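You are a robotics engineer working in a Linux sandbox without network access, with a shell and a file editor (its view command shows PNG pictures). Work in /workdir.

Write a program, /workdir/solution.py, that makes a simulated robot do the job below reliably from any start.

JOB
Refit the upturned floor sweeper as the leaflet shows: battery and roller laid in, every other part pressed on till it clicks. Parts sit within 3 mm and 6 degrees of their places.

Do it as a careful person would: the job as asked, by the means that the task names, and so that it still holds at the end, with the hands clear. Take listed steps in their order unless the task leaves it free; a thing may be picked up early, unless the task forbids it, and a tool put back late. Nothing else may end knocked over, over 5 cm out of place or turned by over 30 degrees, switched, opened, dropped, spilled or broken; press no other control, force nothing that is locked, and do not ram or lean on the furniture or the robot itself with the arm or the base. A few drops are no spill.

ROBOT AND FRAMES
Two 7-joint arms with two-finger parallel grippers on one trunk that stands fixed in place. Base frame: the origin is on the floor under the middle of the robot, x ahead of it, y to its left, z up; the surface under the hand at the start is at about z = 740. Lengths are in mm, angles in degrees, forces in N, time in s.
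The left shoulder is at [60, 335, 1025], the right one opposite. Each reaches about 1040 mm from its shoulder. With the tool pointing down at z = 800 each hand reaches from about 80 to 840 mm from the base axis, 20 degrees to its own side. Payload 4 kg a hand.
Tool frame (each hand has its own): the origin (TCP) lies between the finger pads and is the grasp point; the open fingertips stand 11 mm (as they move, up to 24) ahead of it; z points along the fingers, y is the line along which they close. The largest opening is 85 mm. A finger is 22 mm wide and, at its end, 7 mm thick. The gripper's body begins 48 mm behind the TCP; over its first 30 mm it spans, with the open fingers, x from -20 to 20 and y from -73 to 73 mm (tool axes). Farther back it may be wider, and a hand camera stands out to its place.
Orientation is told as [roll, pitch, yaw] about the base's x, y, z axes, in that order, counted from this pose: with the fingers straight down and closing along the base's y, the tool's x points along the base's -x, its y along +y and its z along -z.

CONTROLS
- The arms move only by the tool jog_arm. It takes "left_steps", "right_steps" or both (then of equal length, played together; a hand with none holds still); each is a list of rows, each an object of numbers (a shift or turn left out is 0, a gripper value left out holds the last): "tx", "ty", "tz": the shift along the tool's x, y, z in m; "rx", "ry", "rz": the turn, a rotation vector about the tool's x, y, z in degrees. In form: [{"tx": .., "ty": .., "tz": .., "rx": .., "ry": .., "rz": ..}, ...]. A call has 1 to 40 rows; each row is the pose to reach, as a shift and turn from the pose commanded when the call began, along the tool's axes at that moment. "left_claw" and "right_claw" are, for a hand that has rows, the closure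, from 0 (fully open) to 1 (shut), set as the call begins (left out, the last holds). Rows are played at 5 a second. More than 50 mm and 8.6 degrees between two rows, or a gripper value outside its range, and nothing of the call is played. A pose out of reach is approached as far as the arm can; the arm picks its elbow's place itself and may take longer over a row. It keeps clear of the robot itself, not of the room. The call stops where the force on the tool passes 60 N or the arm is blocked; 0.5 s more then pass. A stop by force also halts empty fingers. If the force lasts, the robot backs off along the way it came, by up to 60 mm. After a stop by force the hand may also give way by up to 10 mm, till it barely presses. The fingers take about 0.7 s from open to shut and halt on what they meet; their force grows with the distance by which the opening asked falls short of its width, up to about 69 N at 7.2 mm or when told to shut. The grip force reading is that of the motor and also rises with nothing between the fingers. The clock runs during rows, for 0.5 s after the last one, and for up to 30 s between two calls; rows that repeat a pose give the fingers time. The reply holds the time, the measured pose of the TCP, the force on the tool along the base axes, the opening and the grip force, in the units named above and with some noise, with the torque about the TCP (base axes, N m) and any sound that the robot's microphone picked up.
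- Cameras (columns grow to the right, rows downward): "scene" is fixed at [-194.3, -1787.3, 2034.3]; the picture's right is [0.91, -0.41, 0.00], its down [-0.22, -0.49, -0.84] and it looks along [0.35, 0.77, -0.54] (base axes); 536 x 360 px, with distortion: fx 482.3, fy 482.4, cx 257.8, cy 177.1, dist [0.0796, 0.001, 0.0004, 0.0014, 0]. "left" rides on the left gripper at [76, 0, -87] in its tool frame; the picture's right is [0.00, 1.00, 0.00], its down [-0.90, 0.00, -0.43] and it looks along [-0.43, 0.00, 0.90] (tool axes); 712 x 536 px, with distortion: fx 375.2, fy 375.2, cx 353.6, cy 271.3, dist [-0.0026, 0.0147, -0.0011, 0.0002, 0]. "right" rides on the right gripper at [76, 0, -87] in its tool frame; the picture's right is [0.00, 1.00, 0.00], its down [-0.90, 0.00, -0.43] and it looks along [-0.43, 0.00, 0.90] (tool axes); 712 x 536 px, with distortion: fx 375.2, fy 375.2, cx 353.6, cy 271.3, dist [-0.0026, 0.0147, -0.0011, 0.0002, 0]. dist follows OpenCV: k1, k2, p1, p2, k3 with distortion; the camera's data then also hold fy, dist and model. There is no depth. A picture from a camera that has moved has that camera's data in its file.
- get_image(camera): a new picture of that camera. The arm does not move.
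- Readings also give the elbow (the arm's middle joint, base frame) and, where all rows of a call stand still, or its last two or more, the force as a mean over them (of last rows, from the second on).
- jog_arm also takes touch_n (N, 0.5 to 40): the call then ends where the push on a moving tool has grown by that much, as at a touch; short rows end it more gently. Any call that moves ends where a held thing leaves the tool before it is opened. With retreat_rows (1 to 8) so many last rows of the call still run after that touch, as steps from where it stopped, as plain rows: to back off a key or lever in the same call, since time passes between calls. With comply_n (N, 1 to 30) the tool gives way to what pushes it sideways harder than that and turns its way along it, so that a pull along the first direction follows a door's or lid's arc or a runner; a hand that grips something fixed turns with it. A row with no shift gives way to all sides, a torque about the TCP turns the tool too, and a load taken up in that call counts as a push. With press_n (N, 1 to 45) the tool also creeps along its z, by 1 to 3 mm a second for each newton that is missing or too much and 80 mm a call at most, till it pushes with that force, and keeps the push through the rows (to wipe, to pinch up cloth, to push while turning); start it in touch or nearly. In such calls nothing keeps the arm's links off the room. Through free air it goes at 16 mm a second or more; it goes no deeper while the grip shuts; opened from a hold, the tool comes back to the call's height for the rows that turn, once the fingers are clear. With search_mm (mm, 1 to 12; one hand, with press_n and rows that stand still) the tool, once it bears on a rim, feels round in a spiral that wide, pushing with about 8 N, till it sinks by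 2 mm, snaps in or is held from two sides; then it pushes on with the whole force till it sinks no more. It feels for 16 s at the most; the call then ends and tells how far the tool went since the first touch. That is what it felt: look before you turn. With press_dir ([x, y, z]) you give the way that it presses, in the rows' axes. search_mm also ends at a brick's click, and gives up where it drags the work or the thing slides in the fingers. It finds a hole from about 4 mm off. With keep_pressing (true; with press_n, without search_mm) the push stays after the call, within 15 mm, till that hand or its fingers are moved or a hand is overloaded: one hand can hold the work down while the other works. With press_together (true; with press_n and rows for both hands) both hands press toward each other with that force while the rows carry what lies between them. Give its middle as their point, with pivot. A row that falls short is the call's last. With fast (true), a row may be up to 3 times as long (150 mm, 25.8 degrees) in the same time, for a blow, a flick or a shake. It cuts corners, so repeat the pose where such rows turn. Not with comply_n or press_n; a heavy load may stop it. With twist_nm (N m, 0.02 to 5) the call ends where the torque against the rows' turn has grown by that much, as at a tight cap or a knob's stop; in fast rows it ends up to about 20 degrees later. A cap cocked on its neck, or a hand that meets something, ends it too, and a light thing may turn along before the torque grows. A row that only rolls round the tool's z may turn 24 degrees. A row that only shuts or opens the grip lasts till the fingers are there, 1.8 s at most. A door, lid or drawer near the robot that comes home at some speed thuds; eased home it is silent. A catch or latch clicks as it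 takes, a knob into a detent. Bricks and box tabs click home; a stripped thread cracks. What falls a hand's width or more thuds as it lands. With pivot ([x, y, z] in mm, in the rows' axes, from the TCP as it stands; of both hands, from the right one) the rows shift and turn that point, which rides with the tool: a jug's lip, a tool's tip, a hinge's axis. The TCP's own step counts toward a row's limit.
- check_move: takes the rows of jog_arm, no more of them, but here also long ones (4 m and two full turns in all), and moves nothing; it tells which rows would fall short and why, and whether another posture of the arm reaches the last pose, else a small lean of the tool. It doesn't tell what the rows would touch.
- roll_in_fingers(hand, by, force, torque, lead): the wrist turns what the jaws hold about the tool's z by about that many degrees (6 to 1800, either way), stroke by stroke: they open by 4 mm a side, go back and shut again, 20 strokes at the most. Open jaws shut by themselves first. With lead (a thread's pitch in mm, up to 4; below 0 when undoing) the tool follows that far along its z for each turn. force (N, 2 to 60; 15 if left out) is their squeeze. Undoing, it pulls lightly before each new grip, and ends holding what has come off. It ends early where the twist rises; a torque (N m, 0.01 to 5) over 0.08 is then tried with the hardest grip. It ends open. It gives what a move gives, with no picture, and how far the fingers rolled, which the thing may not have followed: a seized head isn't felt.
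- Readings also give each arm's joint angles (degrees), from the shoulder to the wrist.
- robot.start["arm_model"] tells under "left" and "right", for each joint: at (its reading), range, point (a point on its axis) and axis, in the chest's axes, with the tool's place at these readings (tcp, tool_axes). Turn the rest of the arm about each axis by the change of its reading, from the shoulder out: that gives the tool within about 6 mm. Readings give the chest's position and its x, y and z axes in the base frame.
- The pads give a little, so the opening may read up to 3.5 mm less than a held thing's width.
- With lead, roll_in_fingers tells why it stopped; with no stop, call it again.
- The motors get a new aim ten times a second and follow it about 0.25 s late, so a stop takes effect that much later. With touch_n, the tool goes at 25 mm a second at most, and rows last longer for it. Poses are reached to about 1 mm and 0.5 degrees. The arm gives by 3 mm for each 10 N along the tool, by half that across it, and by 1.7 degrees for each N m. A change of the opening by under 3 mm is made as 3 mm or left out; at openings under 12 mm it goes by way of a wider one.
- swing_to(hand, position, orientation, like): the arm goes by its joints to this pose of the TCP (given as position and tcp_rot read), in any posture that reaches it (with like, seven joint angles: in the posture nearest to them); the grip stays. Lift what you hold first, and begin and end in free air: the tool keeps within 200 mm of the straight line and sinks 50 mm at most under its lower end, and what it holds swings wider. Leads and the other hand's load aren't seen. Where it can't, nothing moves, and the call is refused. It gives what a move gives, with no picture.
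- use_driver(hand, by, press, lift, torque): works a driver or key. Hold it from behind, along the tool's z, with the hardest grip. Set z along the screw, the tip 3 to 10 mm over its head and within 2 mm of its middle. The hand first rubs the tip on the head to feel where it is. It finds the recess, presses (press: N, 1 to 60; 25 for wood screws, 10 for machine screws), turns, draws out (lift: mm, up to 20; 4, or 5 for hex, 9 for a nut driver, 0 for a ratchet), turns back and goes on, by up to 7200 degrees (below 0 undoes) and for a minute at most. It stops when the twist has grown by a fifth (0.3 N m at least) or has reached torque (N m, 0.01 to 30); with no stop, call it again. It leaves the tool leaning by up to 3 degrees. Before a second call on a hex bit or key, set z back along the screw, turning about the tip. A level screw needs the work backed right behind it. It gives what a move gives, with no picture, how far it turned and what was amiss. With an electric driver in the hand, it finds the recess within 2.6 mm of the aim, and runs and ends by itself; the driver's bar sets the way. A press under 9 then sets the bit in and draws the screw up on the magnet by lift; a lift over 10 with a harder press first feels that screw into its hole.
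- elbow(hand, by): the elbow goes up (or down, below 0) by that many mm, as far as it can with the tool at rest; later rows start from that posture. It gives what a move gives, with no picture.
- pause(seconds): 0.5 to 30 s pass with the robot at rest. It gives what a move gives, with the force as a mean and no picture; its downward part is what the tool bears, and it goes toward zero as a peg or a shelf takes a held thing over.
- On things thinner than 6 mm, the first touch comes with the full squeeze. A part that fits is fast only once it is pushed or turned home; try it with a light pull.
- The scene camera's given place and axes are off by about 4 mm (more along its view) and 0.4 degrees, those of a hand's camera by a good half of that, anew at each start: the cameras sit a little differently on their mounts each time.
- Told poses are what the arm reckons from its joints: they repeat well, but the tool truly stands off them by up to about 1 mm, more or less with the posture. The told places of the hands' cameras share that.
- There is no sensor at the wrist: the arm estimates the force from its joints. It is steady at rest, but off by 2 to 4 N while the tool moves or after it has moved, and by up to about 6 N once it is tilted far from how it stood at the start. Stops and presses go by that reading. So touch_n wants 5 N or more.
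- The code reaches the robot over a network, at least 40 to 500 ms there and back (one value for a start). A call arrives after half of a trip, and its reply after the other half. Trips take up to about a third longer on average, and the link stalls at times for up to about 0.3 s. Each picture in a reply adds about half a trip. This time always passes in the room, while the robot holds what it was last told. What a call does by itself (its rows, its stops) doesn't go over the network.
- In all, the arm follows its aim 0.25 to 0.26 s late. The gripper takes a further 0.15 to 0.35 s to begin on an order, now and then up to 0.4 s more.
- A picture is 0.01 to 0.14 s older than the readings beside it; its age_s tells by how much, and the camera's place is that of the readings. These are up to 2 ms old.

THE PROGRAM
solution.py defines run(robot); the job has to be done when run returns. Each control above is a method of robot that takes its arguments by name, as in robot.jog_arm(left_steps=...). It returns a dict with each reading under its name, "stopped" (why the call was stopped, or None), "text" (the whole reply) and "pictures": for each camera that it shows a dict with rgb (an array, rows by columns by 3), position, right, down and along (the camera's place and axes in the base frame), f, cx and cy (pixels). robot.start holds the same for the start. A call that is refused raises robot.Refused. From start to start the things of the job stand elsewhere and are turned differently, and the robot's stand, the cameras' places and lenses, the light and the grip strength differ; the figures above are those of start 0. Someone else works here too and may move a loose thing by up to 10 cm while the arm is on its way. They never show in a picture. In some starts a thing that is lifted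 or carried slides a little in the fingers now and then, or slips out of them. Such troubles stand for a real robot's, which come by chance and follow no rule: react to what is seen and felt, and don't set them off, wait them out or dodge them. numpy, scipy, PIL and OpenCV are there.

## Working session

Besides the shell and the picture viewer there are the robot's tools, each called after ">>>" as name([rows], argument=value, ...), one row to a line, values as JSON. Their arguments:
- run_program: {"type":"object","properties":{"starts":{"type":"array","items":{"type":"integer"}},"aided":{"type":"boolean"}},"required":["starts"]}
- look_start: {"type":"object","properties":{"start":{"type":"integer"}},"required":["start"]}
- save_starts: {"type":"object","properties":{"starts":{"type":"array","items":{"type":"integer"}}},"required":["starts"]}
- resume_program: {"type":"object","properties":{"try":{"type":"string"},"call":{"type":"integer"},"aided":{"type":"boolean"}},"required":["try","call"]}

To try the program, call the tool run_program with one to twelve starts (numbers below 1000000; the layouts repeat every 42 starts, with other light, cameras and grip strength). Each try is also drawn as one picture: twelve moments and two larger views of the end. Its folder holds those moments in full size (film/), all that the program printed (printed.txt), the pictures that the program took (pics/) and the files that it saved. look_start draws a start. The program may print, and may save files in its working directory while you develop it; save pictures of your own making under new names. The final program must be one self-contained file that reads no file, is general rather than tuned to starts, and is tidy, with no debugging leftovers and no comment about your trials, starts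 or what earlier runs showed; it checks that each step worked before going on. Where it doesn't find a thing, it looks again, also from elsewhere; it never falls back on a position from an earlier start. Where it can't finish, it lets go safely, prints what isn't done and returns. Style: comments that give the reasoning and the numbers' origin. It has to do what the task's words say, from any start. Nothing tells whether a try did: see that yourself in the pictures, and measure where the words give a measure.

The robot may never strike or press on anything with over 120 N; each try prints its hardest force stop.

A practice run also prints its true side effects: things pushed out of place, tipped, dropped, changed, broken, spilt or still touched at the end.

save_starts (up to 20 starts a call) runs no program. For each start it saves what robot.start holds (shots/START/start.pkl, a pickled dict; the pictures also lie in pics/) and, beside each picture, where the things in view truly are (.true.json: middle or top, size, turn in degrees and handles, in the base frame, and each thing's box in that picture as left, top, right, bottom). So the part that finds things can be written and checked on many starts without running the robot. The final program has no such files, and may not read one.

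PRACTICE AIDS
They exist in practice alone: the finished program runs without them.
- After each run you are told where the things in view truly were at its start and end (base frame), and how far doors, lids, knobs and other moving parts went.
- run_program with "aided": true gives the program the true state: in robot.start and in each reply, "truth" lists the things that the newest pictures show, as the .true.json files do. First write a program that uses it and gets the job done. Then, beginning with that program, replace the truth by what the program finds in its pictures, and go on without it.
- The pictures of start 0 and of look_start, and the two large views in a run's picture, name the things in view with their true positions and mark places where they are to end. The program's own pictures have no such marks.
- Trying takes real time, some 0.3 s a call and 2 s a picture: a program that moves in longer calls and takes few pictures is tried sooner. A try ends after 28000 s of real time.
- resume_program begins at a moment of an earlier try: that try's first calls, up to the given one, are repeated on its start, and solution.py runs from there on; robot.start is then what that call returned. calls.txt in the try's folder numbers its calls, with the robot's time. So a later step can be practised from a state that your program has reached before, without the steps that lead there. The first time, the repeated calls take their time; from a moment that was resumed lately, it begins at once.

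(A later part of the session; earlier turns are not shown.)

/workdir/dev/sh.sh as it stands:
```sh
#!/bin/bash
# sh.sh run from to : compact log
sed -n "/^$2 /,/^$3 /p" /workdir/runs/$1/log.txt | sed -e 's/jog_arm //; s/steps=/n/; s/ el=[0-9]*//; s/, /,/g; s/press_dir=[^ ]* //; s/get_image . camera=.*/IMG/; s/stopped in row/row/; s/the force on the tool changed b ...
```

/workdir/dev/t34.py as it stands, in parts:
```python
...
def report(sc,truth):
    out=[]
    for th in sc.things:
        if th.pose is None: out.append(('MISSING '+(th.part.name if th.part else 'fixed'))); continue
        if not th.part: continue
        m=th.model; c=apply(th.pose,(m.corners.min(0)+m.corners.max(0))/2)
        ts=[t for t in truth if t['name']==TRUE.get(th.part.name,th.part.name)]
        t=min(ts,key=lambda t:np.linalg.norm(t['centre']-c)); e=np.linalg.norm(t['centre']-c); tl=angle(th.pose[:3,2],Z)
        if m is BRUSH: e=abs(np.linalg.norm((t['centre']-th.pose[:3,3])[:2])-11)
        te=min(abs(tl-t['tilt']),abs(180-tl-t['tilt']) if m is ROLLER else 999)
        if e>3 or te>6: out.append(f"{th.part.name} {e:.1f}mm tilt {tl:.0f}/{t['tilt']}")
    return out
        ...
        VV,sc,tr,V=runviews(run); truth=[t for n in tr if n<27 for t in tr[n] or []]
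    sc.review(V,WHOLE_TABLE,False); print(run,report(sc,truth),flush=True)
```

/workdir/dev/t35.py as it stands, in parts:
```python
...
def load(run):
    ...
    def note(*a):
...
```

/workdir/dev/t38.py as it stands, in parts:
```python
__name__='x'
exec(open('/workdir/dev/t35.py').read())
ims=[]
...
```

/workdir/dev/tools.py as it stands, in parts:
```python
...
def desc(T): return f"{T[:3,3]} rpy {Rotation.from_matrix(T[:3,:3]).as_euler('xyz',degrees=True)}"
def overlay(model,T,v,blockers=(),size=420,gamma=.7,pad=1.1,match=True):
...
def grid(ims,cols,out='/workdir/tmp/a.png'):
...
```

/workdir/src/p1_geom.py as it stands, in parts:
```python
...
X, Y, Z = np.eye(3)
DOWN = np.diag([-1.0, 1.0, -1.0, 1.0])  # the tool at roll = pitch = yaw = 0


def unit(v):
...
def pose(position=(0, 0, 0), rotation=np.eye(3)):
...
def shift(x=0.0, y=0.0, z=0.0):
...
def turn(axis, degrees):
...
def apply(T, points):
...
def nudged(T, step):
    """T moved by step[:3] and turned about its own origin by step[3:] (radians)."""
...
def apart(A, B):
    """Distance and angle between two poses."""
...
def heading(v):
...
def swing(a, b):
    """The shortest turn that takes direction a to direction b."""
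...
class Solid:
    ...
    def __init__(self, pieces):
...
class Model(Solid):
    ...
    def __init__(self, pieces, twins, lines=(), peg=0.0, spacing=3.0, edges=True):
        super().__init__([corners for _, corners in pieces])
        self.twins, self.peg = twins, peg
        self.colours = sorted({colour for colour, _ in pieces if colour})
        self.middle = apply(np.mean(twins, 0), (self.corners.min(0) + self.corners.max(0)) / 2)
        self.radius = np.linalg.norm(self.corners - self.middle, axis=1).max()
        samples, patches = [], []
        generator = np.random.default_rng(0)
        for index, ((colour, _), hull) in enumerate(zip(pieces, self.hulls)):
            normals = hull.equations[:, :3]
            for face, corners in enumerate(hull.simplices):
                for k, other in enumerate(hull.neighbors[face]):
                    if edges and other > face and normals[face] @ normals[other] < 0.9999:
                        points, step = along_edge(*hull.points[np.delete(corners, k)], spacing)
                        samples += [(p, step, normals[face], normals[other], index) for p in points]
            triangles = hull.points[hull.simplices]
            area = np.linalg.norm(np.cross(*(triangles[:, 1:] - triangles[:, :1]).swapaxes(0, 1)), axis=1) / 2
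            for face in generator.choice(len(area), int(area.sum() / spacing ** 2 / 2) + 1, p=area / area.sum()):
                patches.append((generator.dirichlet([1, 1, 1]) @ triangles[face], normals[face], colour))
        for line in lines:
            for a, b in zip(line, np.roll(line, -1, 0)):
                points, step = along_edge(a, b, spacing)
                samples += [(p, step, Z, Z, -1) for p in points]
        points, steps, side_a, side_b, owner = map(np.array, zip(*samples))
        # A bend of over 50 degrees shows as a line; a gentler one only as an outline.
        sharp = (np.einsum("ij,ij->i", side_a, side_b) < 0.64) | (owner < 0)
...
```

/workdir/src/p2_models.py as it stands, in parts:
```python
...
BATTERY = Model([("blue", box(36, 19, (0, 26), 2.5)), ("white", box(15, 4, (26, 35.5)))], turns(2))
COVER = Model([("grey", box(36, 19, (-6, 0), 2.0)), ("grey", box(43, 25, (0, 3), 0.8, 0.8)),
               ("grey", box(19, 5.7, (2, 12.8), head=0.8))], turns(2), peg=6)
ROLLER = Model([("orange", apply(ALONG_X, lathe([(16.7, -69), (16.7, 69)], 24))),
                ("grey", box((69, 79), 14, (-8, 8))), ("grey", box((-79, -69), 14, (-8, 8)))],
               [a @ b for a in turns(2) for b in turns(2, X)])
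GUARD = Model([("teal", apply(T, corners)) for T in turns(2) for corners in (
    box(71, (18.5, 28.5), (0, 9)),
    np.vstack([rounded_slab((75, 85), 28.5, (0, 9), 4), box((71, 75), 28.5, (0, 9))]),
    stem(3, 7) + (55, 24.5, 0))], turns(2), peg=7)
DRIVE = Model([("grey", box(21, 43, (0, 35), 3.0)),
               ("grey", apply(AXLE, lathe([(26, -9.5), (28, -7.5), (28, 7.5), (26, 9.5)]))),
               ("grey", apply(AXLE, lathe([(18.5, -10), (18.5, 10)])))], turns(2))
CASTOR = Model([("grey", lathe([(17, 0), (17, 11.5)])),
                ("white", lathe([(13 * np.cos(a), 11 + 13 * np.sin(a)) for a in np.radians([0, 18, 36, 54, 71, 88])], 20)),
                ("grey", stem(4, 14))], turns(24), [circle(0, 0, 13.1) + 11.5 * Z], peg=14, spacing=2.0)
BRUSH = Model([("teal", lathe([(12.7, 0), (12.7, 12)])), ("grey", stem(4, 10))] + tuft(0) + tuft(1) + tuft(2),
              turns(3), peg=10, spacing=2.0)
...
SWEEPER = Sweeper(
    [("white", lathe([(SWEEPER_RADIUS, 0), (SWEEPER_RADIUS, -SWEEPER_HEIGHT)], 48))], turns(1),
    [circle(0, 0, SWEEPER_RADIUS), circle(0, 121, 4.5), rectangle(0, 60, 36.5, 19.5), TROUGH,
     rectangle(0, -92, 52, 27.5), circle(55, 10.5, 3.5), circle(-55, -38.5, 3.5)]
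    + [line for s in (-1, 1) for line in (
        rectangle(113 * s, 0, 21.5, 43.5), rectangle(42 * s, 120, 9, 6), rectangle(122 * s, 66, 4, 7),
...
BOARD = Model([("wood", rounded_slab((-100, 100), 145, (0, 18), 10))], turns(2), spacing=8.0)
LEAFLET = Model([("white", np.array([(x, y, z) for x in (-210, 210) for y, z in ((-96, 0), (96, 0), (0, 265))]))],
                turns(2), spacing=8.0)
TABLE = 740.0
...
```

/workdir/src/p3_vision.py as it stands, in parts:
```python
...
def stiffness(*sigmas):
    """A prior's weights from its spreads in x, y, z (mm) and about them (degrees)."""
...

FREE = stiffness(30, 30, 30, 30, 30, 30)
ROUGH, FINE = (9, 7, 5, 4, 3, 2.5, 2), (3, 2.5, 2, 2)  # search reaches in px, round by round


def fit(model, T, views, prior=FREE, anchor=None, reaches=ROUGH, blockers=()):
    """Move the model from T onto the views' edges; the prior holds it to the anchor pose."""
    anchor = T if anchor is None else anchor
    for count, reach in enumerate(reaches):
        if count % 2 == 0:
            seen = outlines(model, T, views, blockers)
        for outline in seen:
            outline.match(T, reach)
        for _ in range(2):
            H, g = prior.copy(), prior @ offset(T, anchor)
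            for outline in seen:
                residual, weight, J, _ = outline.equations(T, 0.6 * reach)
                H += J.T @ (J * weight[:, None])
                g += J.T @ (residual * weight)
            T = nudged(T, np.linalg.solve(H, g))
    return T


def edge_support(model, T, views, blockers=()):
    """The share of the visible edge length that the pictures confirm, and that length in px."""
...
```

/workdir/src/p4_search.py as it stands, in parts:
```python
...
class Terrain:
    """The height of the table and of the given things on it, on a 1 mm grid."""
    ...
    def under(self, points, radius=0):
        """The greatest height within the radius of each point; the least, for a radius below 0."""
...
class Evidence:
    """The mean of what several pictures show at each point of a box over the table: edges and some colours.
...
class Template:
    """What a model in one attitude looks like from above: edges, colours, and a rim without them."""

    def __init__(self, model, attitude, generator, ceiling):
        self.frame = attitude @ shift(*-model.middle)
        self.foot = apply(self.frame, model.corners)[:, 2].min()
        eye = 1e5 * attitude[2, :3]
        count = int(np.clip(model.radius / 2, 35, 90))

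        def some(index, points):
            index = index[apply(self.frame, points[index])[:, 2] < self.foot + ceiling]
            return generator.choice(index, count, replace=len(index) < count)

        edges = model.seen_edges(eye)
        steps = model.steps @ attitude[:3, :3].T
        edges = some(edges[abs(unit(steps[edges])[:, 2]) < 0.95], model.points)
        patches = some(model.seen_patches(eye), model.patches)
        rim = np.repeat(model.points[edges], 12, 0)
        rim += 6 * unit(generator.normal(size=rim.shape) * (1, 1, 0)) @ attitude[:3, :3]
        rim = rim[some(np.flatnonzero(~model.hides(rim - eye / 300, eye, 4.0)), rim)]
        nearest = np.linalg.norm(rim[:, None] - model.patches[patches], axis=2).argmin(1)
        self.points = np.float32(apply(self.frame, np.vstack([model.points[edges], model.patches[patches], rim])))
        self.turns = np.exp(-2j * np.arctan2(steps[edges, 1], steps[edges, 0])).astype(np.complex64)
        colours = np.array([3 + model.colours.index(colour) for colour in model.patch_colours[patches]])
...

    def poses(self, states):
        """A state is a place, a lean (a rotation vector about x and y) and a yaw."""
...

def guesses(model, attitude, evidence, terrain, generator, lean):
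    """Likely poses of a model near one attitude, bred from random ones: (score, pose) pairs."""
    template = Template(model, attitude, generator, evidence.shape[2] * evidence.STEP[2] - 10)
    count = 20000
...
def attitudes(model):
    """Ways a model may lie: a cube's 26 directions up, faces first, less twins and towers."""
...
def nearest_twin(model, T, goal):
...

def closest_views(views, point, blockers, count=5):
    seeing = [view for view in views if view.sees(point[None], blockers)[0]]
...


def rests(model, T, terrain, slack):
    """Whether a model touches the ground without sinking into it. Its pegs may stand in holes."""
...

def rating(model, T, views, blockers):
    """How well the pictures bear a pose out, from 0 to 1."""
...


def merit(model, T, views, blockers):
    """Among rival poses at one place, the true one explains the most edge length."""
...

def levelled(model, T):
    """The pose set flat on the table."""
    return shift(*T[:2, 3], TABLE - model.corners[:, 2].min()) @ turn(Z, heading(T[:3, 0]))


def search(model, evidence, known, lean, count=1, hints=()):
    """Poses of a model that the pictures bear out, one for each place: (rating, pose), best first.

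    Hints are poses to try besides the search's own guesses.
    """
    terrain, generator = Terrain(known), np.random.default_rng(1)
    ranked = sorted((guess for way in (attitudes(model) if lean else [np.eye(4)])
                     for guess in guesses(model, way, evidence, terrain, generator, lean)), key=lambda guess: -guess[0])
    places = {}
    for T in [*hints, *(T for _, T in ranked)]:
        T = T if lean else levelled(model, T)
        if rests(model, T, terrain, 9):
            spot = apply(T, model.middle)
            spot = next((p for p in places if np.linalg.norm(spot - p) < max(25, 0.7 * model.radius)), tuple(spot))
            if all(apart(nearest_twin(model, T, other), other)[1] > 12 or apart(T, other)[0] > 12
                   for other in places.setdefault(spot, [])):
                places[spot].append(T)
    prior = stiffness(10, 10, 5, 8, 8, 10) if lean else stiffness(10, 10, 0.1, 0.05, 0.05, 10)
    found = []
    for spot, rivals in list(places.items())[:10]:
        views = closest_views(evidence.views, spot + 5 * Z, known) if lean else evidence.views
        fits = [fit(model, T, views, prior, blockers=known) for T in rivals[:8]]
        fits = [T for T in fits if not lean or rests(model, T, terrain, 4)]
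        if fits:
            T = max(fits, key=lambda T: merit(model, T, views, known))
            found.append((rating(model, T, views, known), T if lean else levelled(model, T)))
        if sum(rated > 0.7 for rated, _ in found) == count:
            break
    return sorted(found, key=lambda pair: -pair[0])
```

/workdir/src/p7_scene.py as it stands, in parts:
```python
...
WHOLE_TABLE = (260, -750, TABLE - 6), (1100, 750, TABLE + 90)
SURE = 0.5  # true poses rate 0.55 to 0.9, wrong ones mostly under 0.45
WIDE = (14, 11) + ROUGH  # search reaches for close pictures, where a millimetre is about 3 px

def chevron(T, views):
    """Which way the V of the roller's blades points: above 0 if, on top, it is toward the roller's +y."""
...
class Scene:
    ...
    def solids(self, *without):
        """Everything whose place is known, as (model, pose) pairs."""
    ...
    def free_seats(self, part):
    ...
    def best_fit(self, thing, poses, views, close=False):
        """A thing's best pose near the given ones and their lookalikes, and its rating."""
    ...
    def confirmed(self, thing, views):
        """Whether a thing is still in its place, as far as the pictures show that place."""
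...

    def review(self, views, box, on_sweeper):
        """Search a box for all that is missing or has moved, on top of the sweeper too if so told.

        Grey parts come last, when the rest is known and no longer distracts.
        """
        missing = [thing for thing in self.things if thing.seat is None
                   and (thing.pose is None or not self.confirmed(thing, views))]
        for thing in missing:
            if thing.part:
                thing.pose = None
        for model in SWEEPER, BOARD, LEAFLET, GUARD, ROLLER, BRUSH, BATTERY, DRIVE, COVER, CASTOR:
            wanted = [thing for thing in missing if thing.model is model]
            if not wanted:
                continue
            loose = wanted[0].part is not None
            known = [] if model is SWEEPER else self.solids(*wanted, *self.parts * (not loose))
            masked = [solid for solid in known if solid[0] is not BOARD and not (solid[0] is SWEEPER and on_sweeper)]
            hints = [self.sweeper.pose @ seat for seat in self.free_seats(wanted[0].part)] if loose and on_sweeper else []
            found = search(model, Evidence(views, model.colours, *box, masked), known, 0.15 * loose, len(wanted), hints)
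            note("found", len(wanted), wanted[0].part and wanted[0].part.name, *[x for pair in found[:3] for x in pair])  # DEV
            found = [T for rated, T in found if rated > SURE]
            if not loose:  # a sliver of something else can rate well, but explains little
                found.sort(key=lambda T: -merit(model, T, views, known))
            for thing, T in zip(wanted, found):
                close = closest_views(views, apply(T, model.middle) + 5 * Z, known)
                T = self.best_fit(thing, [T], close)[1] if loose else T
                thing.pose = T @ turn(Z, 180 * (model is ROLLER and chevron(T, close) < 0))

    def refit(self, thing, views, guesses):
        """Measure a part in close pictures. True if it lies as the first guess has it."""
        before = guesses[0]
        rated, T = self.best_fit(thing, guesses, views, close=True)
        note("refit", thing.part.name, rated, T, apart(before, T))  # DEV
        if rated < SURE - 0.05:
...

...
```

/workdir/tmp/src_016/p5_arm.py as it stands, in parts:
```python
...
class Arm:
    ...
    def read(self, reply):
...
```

View /workdir/tmp/a.png

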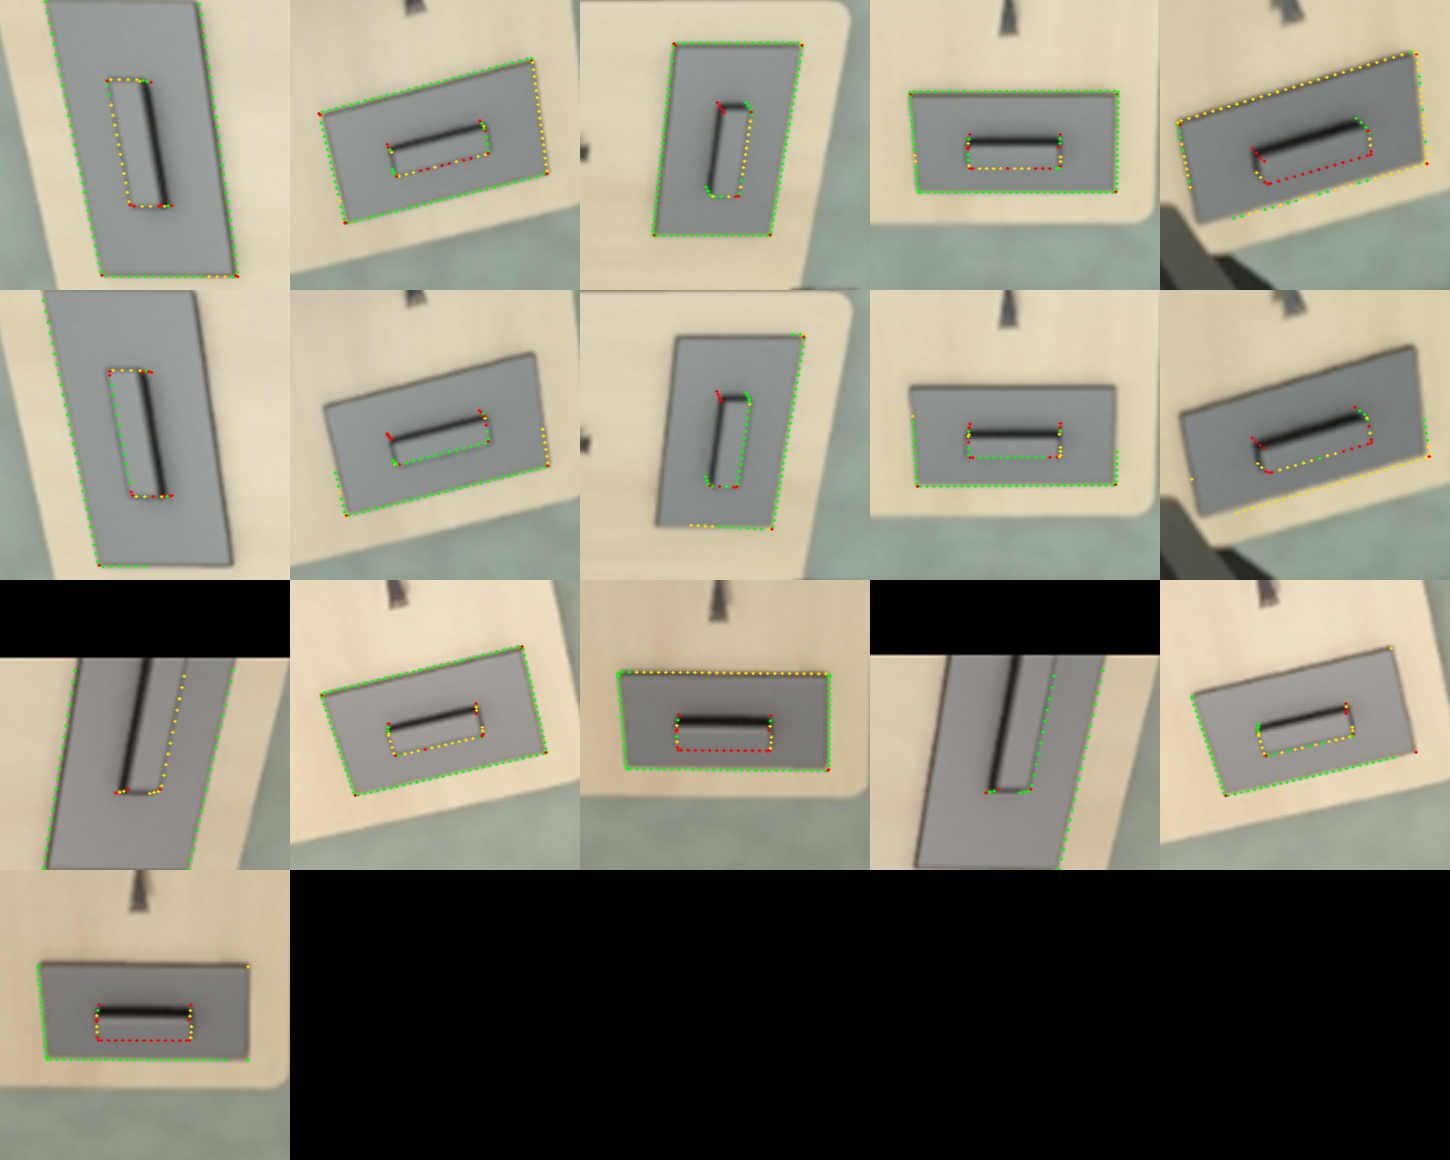

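```bash
cd /workdir && cp -r src tmp/src_019 && python - <<'EOF'
import re
p='src/p4_search.py'; s=open(p).read()
a=s.index('def levelled(model, T):')
s=s[:a]+'''def levelled(model, T):
    """The pose set flat on the table."""
    return shift(*T[:2, 3], TABLE - model.corners[:, 2].min()) @ turn(Z, heading(T[:3, 0]))


def settled(model, T, terrain):
    """Poses that lie flat on the ground, if T is within 16 degrees of that: on the pegs' ends, or with them in holes."""
    up, middle = np.round(0.52 * T[2, :3]), apply(T, model.middle)
    if not up.any():
        return []
    T = shift(*middle) @ swing(T[:3, :3] @ up, Z) @ shift(*-middle) @ T
    points = apply(T, np.vstack([model.corners, model.patches]))
    gap = (points[:, 2] - terrain.under(points, -3)).min()
    return [shift(z=-gap - depth) @ T for depth in {0, model.peg * (up[2] > 0)}]


def search(model, evidence, known, lean, hints=()):
    """Poses of a model that the pictures bear out, one for each place: (rating, pose), best first.

    Hints are poses to try besides the search's own guesses.
    """
    terrain = Terrain(known)
    ranked = sorted((guess for way in (attitudes(model) if lean else [np.eye(4)])
                     for guess in guesses(model, way, evidence, terrain, lean)), key=lambda guess: -guess[0])
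    places = {}
    for T in [*hints, *(T for _, T in ranked)]:
        T = T if lean else levelled(model, T)
        if rests(model, T, terrain, 9):
            spot = apply(T, model.middle)
            spot = next((p for p in places if np.linalg.norm(spot - p) < max(25, 0.7 * model.radius)), tuple(spot))
            if all(apart(nearest_twin(model, T, other), other)[1] > 12 or apart(T, other)[0] > 12
                   for other in places.setdefault(spot, [])):
                places[spot].append(T)
    flat, found = stiffness(10, 10, 0.1, 0.05, 0.05, 10), []
    for spot, rivals in list(places.items())[:10]:
        views, rivals, fits = evidence.views, rivals[:8], []
        if lean:
            views = closest_views(views, spot + 5 * Z, known)
            fits = [fit(model, T, views, stiffness(10, 10, 5, 8, 8, 10), blockers=known) for T in rivals]
            rivals = [lying for T in fits for lying in settled(model, T, terrain)]
        fits += [fit(model, T, views, flat, blockers=known) for T in rivals]
        fits = [T for T in fits if not lean or rests(model, T, terrain, 4)]
        if fits:
            T = max(fits, key=lambda T: merit(model, T, views, known))
            found.append((rating(model, T, views, known), T if lean else levelled(model, T)))
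            if found[-1][0] > 0.7:
                break
    return sorted(found, key=lambda pair: -pair[0])
'''
s=s.replace("def __init__(self, model, attitude, generator, ceiling):","def __init__(self, model, attitude, ceiling):")
s=s.replace("def guesses(model, attitude, evidence, terrain, generator, lean):","def guesses(model, attitude, evidence, terrain, lean):")
s=s.replace("Template(model, attitude, generator, evidence","Template(model, attitude, evidence")
s=s.replace("generator.","RANDOM.")
open(p,'w').write(s)
p='src/p1_geom.py'; s=open(p).read()
s=s.replace("        generator = np.random.default_rng(0)\n","").replace("generator.","RANDOM.")
s=s.replace("DOWN = np.diag([-1.0, 1.0, -1.0, 1.0])  # the tool at roll = pitch = yaw = 0\n","DOWN = np.diag([-1.0, 1.0, -1.0, 1.0])  # the tool at roll = pitch = yaw = 0\nRANDOM = np.random.default_rng(0)\n")
open(p,'w').write(s)

p='src/p7_scene.py'; s=open(p).read()
a=s.index('    def review(self'); b=s.index('    def refit(self')
s=s[:a]+'''    def review(self, views, box, on_sweeper):
        """Search a box for all that is missing or has moved, on top of the sweeper too if so told.

        Grey parts and doubtful finds come last, when the rest is known and no longer distracts.
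        """
        missing = [thing for model in (SWEEPER, BOARD, LEAFLET, GUARD, ROLLER, BRUSH, BATTERY, DRIVE, COVER, CASTOR)
                   for thing in self.things if thing.model is model and thing.seat is None
                   and (thing.pose is None or not self.confirmed(thing, views))]
        for thing in missing:
            if thing.part:
                thing.pose = None
        for least in SURE + 0.12, SURE:
            for thing in list(missing):
                model, loose = thing.model, thing.part is not None
                known = [] if model is SWEEPER else self.solids(*missing, *self.parts * (not loose))
                known += [(other.model, other.pose) for other in missing if loose and other.pose is not None]
                masked = [solid for solid in known if solid[0] is not BOARD and not (solid[0] is SWEEPER and on_sweeper)]
                hints = [self.sweeper.pose @ seat for seat in self.free_seats(thing.part)] if loose and on_sweeper else []
                found = search(model, Evidence(views, model.colours, *box, masked), known, 0.15 * loose, hints)
                note("found", thing.part and thing.part.name, *[x for pair in found[:2] for x in pair])  # DEV
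                found = [T for rated, T in found if rated > (least if loose else SURE)]
                if not found:
                    continue
                missing.remove(thing)
                if loose:
                    close = closest_views(views, apply(found[0], model.middle) + 5 * Z, known)
                    T = self.best_fit(thing, found[:1], close)[1]
                    thing.pose = T @ turn(Z, 180 * (model is ROLLER and chevron(T, close) < 0))
                else:  # a sliver of something else can rate well, but explains little
                    thing.pose = max(found, key=lambda T: merit(model, T, views, known))

'''+s[b:]
s=s.replace("""        T = max(fits, key=lambda T: merit(model, T, views, known))
        return rating""","""        T = max(fits + poses[:1] * (not close), key=lambda T: merit(model, T, views, known))
        return rating""")
open(p,'w').write(s)
EOF
python - <<'EOF'
p='/workdir/src/p7_scene.py'; s=open(p).read()
old="""                known = [] if model is SWEEPER else self.solids(*missing, *self.parts * (not loose))
                known += [(other.model, other.pose) for other in missing if loose and other.pose is not None]
"""
new="""                known = self.solids() if loose else [] if model is SWEEPER else self.solids(*missing, *self.parts)
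"""
assert old in s
open(p,'w').write(s.replace(old,new))
EOF
cd /workdir; sed -i 's/sc.review(V,WHOLE_TABLE,False); print(run,report(sc,truth),flush=True)/t=time.time(); sc.review(V,WHOLE_TABLE,False); print(run,report(sc,truth),round(time.time()-t),flush=True)/; s/if e>3 or te>6/if e>2.5 or te>4/' dev/t34.py
(OMP_NUM_THREADS=1 python dev/t34.py 2 3 5 7 10 13 14 17 22 27 29 30 > tmp/o1.txt 2>&1 &  OMP_NUM_THREADS=1 python dev/t34.py 018_start{46,48,49,50,51,55,56,59,64,69,71,72} > tmp/o2.txt 2>&1; wait); cat tmp/o1.txt tmp/o2.txt
```

```text
Still running in the background as job /tmp/bash_jobs.1000/5862f0a712df (pid 13358).
```

```bash
cd /workdir && dev/sh.sh 018_start56 258 270 210; echo; dev/sh.sh 018_start59 234 246 210; echo; dev/sh.sh 018_start56 160 168 330
```

```text
258 l n1 claw=0.18 p=[661.8,623.1,791.1] r=[0.0,60.1,150.2] F=[-0.9,-2.8,-0.1] w=69.7 j=[79,-77,57,138]
259 l n3 p=[634.8,638.5,805.6] r=[0.0,60.1,150.2] F=[-0.6,-2.3,-1.9] w=69.7 j=[81,-75,60,138]
260 l n5 claw=0.00 p=[634.5,637.8,825.2] r=[0.0,60.1,150.2] F=[-0.8,-1.0,-1.4] w=85.1 j=[82,-74,60,137]
# state drive unit [442.8,7.4,90.0,63.0] False
# route drive unit left 20.00 <[657.1,585.0,793.8] [0.4,60.0,-119.6]> <[600.8,208.2,775.0] [0.0,0.0,-92.9]>
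261 l n40 p=[641.7,559.1,826.6] r=[0.7,59.9,-119.2] F=[2.6,-4.4,2.0] w=85.1 j=[108,-52,-4,-25]
262 IMG
# refit drive unit 0.69 <[689.1,642.7,782.5] [-90.3,-0.3,150.1]> [1.0,0.5]
263 l n5 claw=0.53 p=[643.7,562.7,808.6] r=[-0.3,60.5,-120.5] F=[1.4,-3.8,0.6] w=40.0 j=[107,-53,-6,-25]
264 l n8 touch_n=10 p=[657.4,585.3,793.4] r=[-0.6,60.0,-120.3] F=[2.6,-4.0,0.1] w=40.0 j=[103,-52,-6,-25]
265 l n1 claw=1.00 p=[657.4,585.2,793.6] r=[-0.5,60.0,-120.2] F=[2.6,-4.1,0.4] w=18.0 j=[103,-52,-6,-25]
# UNTANGLE [31.2,74.0,56.4,103.0,-52.1,-6.1,-25.3]
266 l n9 p=[564.6,547.6,1099.7] r=[-0.5,59.8,-120.2] F=[2.6,-4.7,-0.7] w=18.0 j=[110,-36,25,-14]

234 r n1 claw=1.00 p=[478.7,-338.6,793.3] r=[-0.3,-30.2,137.2] F=[-0.3,-0.9,-0.1] w=60.5 j=[86,-23,73,-16]
235 r n21 p=[530.9,-554.8,802.0] r=[0.3,60.0,120.0] F=[2.4,-0.7,-1.1] w=60.5 j=[128,-14,-20,-68]
236 r n6 touch_n=8 p=[530.6,-555.5,791.2] r=[-0.5,60.0,119.2] F=[2.7,-0.4,0.6] w=60.5 j=[127,-15,-21,-69] STOP row 6 (right hand): TOUCH
# down [0.9,1.7,-3.7]
237 r n1 claw=0.18 p=[530.6,-555.5,791.2] r=[-0.5,60.0,119.2] F=[2.7,-0.6,0.5] w=69.7 j=[127,-15,-21,-69]
238 r n3 p=[515.8,-529.0,809.1] r=[-0.5,60.0,119.2] F=[3.6,-1.8,-2.2] w=69.7 j=[130,-16,-18,-68]
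239 r n5 claw=0.00 p=[515.7,-529.1,828.1] r=[-0.5,60.0,119.2] F=[3.4,-1.3,-2.1] w=85.3 j=[131,-15,-17,-67]
# state drive unit [360.5,7.7,90.2,31.4] False
# route drive unit right 20.00 <[507.3,-586.0,793.8] [-0.0,-60.2,29.6]> <[568.9,-192.9,775.0] [0.0,0.0,-91.8]>
# UNTANGLE [46.7,69.0,60.8,131.1,-15.1,-17.0,-66.8]
240 r n7 p=[515.8,-528.7,1100.6] r=[-0.6,59.9,119.1] F=[4.0,-1.2,-0.7] w=85.3 j=[118,3,19,-49]
241 swing_to r hand=right position=[380.0,-480.0,1080.0] orientation=[0.0,0.0,-90.0] like=[-25.2,32.5,-62.9,86.1,29.2,79.1,140.5] p=[379.8,-479.5,1079.5] r=[0.0,0.2,-90.2] F=[0.8,-1.4,-0.6] w=85.3 j=[93,4,80,11
242 r n30 p=[448.7,-562.2,909.2] r=[-41.0,-7.6,110.9] F=[1.9,-1.2,0.3] w=85.3 j=[114,-52,47,24]
243 r n18 p=[480.9,-601.2,826.3] r=[-0.1,-60.3,29.7] F=[2.5,-1.7,1.0] w=85.3 j=[106,-71,59,-24]
244 IMG
# refit drive unit 0.64 <[565.1,-551.9,782.2] [-89.1,-0.0,119.5]> [1.7,1.1]
245 r n5 claw=0.53 p=[485.5,-597.4,810.3] r=[0.3,-58.9,29.5] F=[2.8,-2.9,-0.7] w=40.5 j=[106,-72,57,-23]
246 r n8 touch_n=10 p=[508.5,-584.0,793.9] r=[-0.4,-59.3,29.6] F=[1.1,-2.8,0.3] w=40.5 j=[107,-76,53,-20]

160 l n5 press_n=4 p=[585.7,65.0,836.8] r=[8.2,-4.8,87.5] F=[-5.8,-1.3,2.9] w=33.1 j=[56,0,77,65]
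# searched [-6.8,-9.2,-5.1]
161 l n4 p=[588.0,66.6,851.1] r=[7.9,-4.6,87.0] F=[1.1,-0.3,-2.8] w=33.1 j=[56,0,79,66]
162 l n1 p=[588.4,65.9,852.5] r=[7.8,-4.6,87.0] F=[0.9,-0.5,-2.5] w=33.1 j=[55,0,79,66]
# TROUBLE the roller did not go in
163 l n24 p=[720.1,368.5,871.3] r=[-0.3,5.8,-112.6] F=[0.0,-0.9,-1.1] w=33.1 j=[51,-26,75,-53]
164 l n18 p=[776.8,507.4,936.2] r=[7.8,-0.8,-39.9] F=[-0.2,-1.1,-1.0] w=33.1 j=[2,-45,100,-126] {'left hand out of reach,approached as far as the arm can': 'row 11 (row 11: joint 4 at its end (1 is at the shoulder); short by 9.0 mm and 3.0 degrees)'}
# TROUBLE the left arm did not get through: None
165 l n30 p=[820.5,110.1,1034.0] r=[20.7,9.7,-138.5] F=[0.0,-0.2,-2.1] w=33.1 j=[2,-44,91,-55] {'left hand out of reach,approached as far as the arm can': 'row 20 (row 20: joint 4 at its end (1 is at the shoulder); short by 18.0 mm and 4.0 degrees)'}
# TROUBLE the left arm did not get through: None
166 l n28 p=[818.2,575.9,805.1] r=[20.7,9.9,-74.1] F=[2.1,-1.2,-2.2] w=33.1 j=[42,-47,58,-73]
167 l n6 touch_n=8 p=[818.4,576.6,795.9] r=[20.9,9.2,-74.1] F=[0.7,-1.0,3.8] w=33.1 j=[42,-48,57,-72]
# down [1.2,-0.6,-4.9]
168 l n1 claw=0.50 p=[818.2,576.8,795.7] r=[20.9,9.1,-74.1] F=[2.0,-2.3,0.0] w=41.9 j=[43,-48,57,-72]
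```

```bash
cd /workdir && cat tmp/o1.txt tmp/o2.txt; python - <<'EOF'
import pickle
st=pickle.load(open('/workdir/runs/018_start56/start.pkl','rb'))
for k,v in st['arm_model']['left'].items(): print(k,v)
print([k for k in st])
EOF
grep -n "elbow" runs/018_start56/calls.txt | head -3; sed -n 258,263p runs/018_start56/calls.txt | cut -c1-250
```

```text
2 ['MISSING ball castor'] 38
3 [] 39
5 ['roller 0.6mm tilt 22/150', 'ball castor 1.3mm tilt 6/0'] 38
7 ['battery 2.5mm tilt 1/0', 'roller 2.9mm tilt 2/0', 'drive unit 2.5mm tilt 90/90', 'ball castor 3.7mm tilt 6/5'] 38
10 [] 42
13 ['drive unit 2.9mm tilt 90/90'] 50
14 [] 42
17 ['roller 2.8mm tilt 1/0'] 44
22 ['battery cover 2.6mm tilt 0/0'] 42
27 ['ball castor 1.3mm tilt 5/0'] 39
29 ['ball castor 1.1mm tilt 5/0'] 40
30 ['ball castor 1.1mm tilt 6/0'] 41
018_start46 [] 34
018_start48 [] 36
018_start49 ['roller 1.0mm tilt 5/0', 'roller guard 2.5mm tilt 12/13'] 36
018_start50 ['roller 1.9mm tilt 5/0'] 42
018_start51 ['drive unit 3.2mm tilt 87/90', 'ball castor 3.1mm tilt 4/0'] 41
018_start55 [] 41
018_start56 ['ball castor 1.9mm tilt 4/0'] 38
018_start59 [] 39
018_start64 ['roller 1.3mm tilt 4/0', 'ball castor 2.2mm tilt 4/0'] 37
018_start69 ['drive unit 3.2mm tilt 75/74'] 38
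018_start71 ['ball castor 0.8mm tilt 5/0'] 38
018_start72 ['ball castor 1.2mm tilt 5/0'] 39
at [41.18, 24.17, 64.77, 93.78, -22.39, 76.37, -153.26]
range [[-175.0, 175.0], [-126.0, 126.0], [-175.0, 175.0], [2.0, 145.0], [-175.0, 175.0], [-117.0, 117.0], [-175.0, 175.0]]
point [[60.0, 330.0, -128.4], [63.5, 334.0, 0.0], [132.6, 282.1, 191.9], [199.6, 219.9, 381.5], [382.3, 306.4, 330.3], [474.1, 353.1, 305.5], [474.4, 353.0, 138.1]]
axis [[0.0, 0.0, -1.0], [0.6584, 0.7526, 0.0], [0.3082, -0.2696, 0.9123], [-0.3405, 0.8642, 0.3704], [0.8661, 0.4416, -0.2343], [-0.4542, 0.8909, 0.0002], [0.0012, 0.0008, -1.0]]
slides [False, False, False, False, False, False, False]
tcp [474.5, 353.1, -4.0]
tool_axes [[-1.0, -0.0048, -0.0012], [-0.0048, 1.0, 0.0008], [0.0012, 0.0008, -1.0]]
['stopped', 'text', 'time', 'left_position', 'left_tcp_rot', 'left_contact_force', 'left_moment', 'left_width', 'left_finger_force', 'left_joint angles', 'left_elbow', 'right_position', 'right_tcp_rot', 'right_contact_force', 'right_moment', 'right_width', 'right_finger_force', 'right_joint angles', 'right_elbow', 'chest position', 'chest axes', 'truth', 'pictures', 'arm_model']
258 670.4 s jog_arm
259 671.9 s jog_arm
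260 673.6 s jog_arm
261 682.8 s jog_arm
262 683.0 s get_image
263 685.2 s jog_arm
```

```bash
cd /workdir && cat > dev/t39.py <<'EOF'
__name__='x'
exec(open('/workdir/dev/t35.py').read())
run=sys.argv[1]
V,sc,truth=load(run)
def note(*a):
    if a[0]=='found': print(a[1],[ (round(float(x),2) if np.ndim(x)==0 else desc(x)) for x in a[2:]])
sc.review(V,WHOLE_TABLE,False); print(report(sc,truth))
c=np.array([t for t in truth if t['name']=='ball castor'][-1]['centre']); print(c)
known=sc.solids(sc.parts[6]); views=closest_views(V,c+5*Z,known); model=CASTOR
ims=[]
T=shift(c[0],c[1],758)
for pr in (stiffness(10,10,.05,.05,.05,10),stiffness(10,10,5,8,8,10)):
    F=fit(model,T,views,pr,blockers=known)
    print(desc(F),rating(model,F,views,known),merit(model,F,views,known),edge_support(model,F,views,known))
    ims+=[overlay(model,F,v,known,size=290) for v in views]
grid(ims,5)
EOF
OMP_NUM_THREADS=2 python dev/t39.py 2
```

```text
None [0.78, '[ 589.24 -313.16  740.  ] rpy [ 0.    0.   86.94]']
None [0.8, '[579.58 260.61 740.  ] rpy [ 0.    0.   89.96]']
None [0.74, '[ 884.71 -134.11  740.  ] rpy [ 0.    0.   84.31]']
roller guard [0.88, '[ 546.53 -373.14  756.99] rpy [  0.11  -0.13 176.89]']
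roller [0.82, '[487.58 480.31 756.97] rpy [ 31.71  -0.02 173.78]']
side brush [0.8, '[579.71 225.59 757.6 ] rpy [  0.02  -0.01 -90.06]']
side brush [0.78, '[ 591.48 -273.08  756.92] rpy [ -0.57   1.92 -93.02]']
battery [0.78, '[682.23 225.44 757.49] rpy [ -0.76  -0.05 -90.13]']
drive unit [0.76, '[ 486.65 -267.77  757.23] rpy [  0.09  -0.08 176.95]']
drive unit [0.76, '[454.81 235.12 778.54] rpy [ 12.3  -89.45 -70.64]']
battery cover [0.77, '[ 693.41 -278.8   757.99] rpy [  0.01  -0.   -93.09]']
ball castor [0.36, '[789.38 323.3  757.21] rpy [137.13  -9.88  90.25]', 0.18, '[555.52 149.92 769.5 ] rpy [-180.      0.   -169.64]']
ball castor [0.39, '[799.42 328.95 758.63] rpy [ 98.53  -2.4  -64.02]', 0.2, '[601.3  147.69 821.5 ] rpy [-180.      0.    147.88]']
['MISSING ball castor']
[796. 326. 757.]
[791.54 323.63 758.  ] rpy [ 0.   -0.   -4.06] 0.23572335691991153 -220.5764196683678 (np.float64(0.21640186395087696), np.float64(777.7781008763787))
[794.38 326.38 751.9 ] rpy [ 4.38  3.89 -2.06] 0.29936307139562557 -151.4481030499833 (np.float64(0.311227559882339), np.float64(802.2786745543281))
```

View /workdir/tmp/a.png

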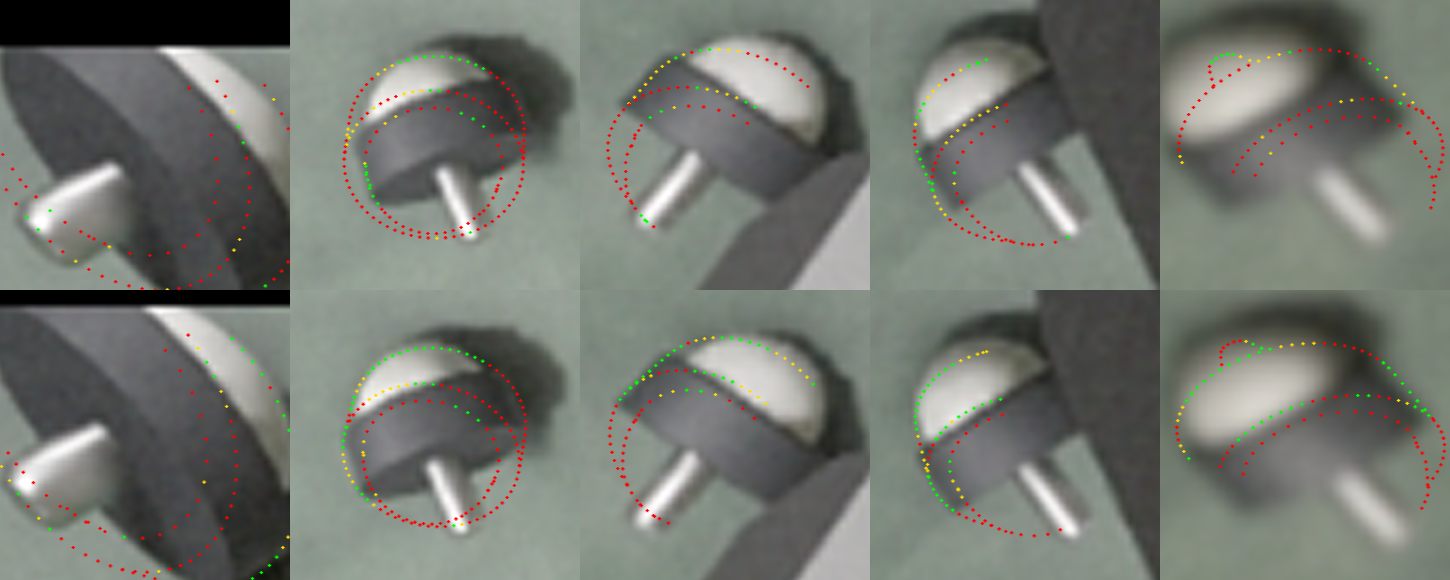

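```bash
cd /workdir && python - <<'EOF'
p='src/p4_search.py'; s=open(p).read()
a=s.index('    flat, found = stiffness')
s=s[:a]+'''    found = []
    for spot, rivals in list(places.items())[:10]:
        if lean:
            found += resting_fit(model, rivals[:8], closest_views(evidence.views, spot + 5 * Z, known), known, terrain, 20 * (len(found) < 3))
        else:
            T = max((fit(model, T, evidence.views, FLAT, blockers=known) for T in rivals[:8]),
                    key=lambda T: merit(model, T, evidence.views, known))
            found.append((rating(model, T, evidence.views, known), levelled(model, T)))
        if found and found[-1][0] > CERTAIN:
            break
    return sorted(found, key=lambda pair: -pair[0])
'''
a=s.index('def search(model')
s=s[:a]+'''def resting_fit(model, starts, views, known, terrain, tumbles):
    """The best pose at rest that fits from the starts give, as a list of no or one (rating, pose) pair.

    While it is in doubt, it is tumbled at random and fitted again: guesses hardly tell how a small thing lies.
    """
    best, most, rated, flats = None, -np.inf, 0, []
    for k in range(len(starts) + tumbles):
        if k < len(starts):
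            T = starts[k]
        elif best is None or not 0.3 < rated < CERTAIN:
            break
        else:
            T = nudged(best @ shift(*model.middle), np.r_[0, 0, 0, RANDOM.normal(size=3) * 12 / model.radius]) @ shift(*-model.middle)
        T = fit(model, T, views, stiffness(10, 10, 5, 8, 8, 10), blockers=known)
        new = [flat for flat in settled(model, T, terrain) if not any(alike(model, flat, other, 3) for other in flats)]
        flats += new
        for T in [T] + [fit(model, flat, views, FLAT, blockers=known) for flat in new]:
            if rests(model, T, terrain, 4) and (worth := merit(model, T, views, known)) > most:
                best, most, rated = T, worth, rating(model, T, views, known)
    return [] if best is None else [(rated, best)]


'''+s[a:]
s=s.replace('''            if all(apart(nearest_twin(model, T, other), other)[1] > 12 or apart(T, other)[0] > 12
                   for other in places.setdefault(spot, [])):
''','''            if not any(alike(model, T, other, 12) for other in places.setdefault(spot, [])):
''')
s=s.replace('''def closest_views(''','''def alike(model, A, B, limit):
    """Whether two poses of a model are within the limit of each other, in mm and in degrees."""
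    turned = np.einsum("ij,kij->k", A[:3, :3].T @ B[:3, :3], np.array(model.twins)[:, :3, :3]).max()  # 1 + 2 cos
    return np.linalg.norm((A - B)[:3, 3]) < limit and turned > 1 + 2 * np.cos(np.radians(limit))


def closest_views(''')
s=s.replace('''def rating(model''','''SURE, CERTAIN = 0.5, 0.7  # true poses rate 0.55 to 0.9, wrong ones mostly under 0.45


def rating(model''')
open(p,'w').write(s)
p='src/p3_vision.py'; s=open(p).read()
s=s.replace("FREE = stiffness(30, 30, 30, 30, 30, 30)\n","FLAT = stiffness(10, 10, 0.1, 0.05, 0.05, 10)  # for a thing that lies flat on the ground\n").replace("def fit(model, T, views, prior=FREE, anchor=None, reaches=ROUGH, blockers=()):\n    \"\"\"Move the model from T onto the views' edges; the prior holds it to the anchor pose.\"\"\"\n    anchor = T if anchor is None else anchor\n","def fit(model, T, views, prior, reaches=ROUGH, blockers=()):\n    \"\"\"Move the model from T onto the views' edges; the prior holds it back.\"\"\"\n    anchor = T\n")
open(p,'w').write(s)
p='src/p7_scene.py'; s=open(p).read()
s=s.replace("SURE = 0.5  # true poses rate 0.55 to 0.9, wrong ones mostly under 0.45\n","")
open(p,'w').write(s)
EOF
grep -n "FREE\|anchor=" src/*.py; cat > dev/t40.py <<'EOF'
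__name__='x'
exec(open('/workdir/dev/t35.py').read())
import cProfile,pstats
V,sc,truth=load(sys.argv[1])
def note(*a):
    if a[0]=='found' and a[1]=='ball castor': print(a[1],[ (round(float(x),2) if np.ndim(x)==0 else desc(x)) for x in a[2:]])
pr=cProfile.Profile(); pr.enable(); sc.review(V,WHOLE_TABLE,False); pr.disable(); print(report(sc,truth))
pstats.Stats(pr).sort_stats('cumtime').print_stats(18)
for k in range(8):
    sc.parts[6].pose=None; sc.review(V,WHOLE_TABLE,False)
EOF
OMP_NUM_THREADS=1 python dev/t40.py 2 | cut -c1-150
```

```text
ball castor [0.62, '[798.27 328.95 759.59] rpy [-141.66   23.73  107.12]', 0.18, '[555.52 149.92 769.5 ] rpy [-180.      0.   -169.64]']
[]
         5739229 function calls (5735643 primitive calls) in 34.191 seconds

   Ordered by: cumulative time
   List reduced from 371 to 18 due to restriction <18>

   ncalls  tottime  percall  cumtime  percall filename:lineno(function)
        1    0.003    0.003   34.204   34.204 /workdir/src/p7_scene.py:97(review)
       12    0.004    0.000   20.190    1.683 /workdir/src/p4_search.py:270(search)
       12    0.706    0.059   11.810    0.984 /workdir/src/p4_search.py:85(__init__)
      148    0.118    0.001   10.407    0.070 /workdir/src/p3_vision.py:190(fit)
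       11    0.003    0.000    9.685    0.880 /workdir/src/p4_search.py:248(resting_fit)
     4453    0.441    0.000    9.260    0.002 /workdir/src/p3_vision.py:117(sees)
    59742    0.022    0.000    8.607    0.000 {built-in method builtins.sorted}
     1212    0.001    0.000    8.582    0.007 /workdir/src/p4_search.py:276(<genexpr>)
      100    0.874    0.009    8.581    0.086 /workdir/src/p4_search.py:154(guesses)
    40259    4.959    0.000    7.784    0.000 /workdir/src/p1_geom.py:115(hides)
 1900/700    1.447    0.001    5.862    0.008 /workdir/src/p4_search.py:143(scores)
     3264    5.858    0.002    5.858    0.002 {warpAffine}
      192    0.145    0.001    5.215    0.027 /workdir/src/p4_search.py:55(plan_view)
      744    0.005    0.000    5.203    0.007 /workdir/src/p3_vision.py:177(outlines)
     4480    0.006    0.000    5.198    0.001 /workdir/src/p3_vision.py:178(<genexpr>)
     3736    0.060    0.000    5.192    0.001 /workdir/src/p3_vision.py:130(__init__)
     5678    0.610    0.000    4.159    0.001 /workdir/src/p3_vision.py:136(match)
    89382    3.016    0.000    3.016    0.000 {method 'reduceat' of 'numpy.ufunc' objects}


ball castor [0.4, '[792.27 322.76 751.02] rpy [ 46.19  -5.11 138.47]', 0.09, '[ 428.88 -281.66  745.49] rpy [  1.68  -2.14 -84.71]']
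ball castor [0.62, '[797.96 328.99 760.1 ] rpy [137.26 -12.18 -57.86]']
ball castor [0.64, '[797.94 329.03 760.12] rpy [149.05 -32.76 -87.32]']
ball castor [0.64, '[798.3  328.95 759.51] rpy [-168.45  -43.13 -152.38]']
ball castor [0.65, '[798.3  328.93 759.53] rpy [ 178.65  -44.32 -134.03]', 0.18, '[532.62 143.29 761.65] rpy [161.81 -18.05 175.63]']
ball castor [0.63, '[798.31 328.95 759.5 ] rpy [141.08  23.23 -19.77]']
ball castor [0.62, '[798.3  328.93 759.54] rpy [137.34 -13.01 -59.66]']
ball castor [0.64, '[798.32 328.98 759.43] rpy [ 165.48  -42.37 -114.67]']
ball castor [0.63, '[798.26 328.97 759.57] rpy [136.17  -4.34 -50.56]']
ball castor [0.28, '[789.67 326.39 757.  ] rpy [  90.      0.   -144.02]']
ball castor [0.3, '[795.74 324.   748.67] rpy [  34.18    5.66 -100.82]']
```

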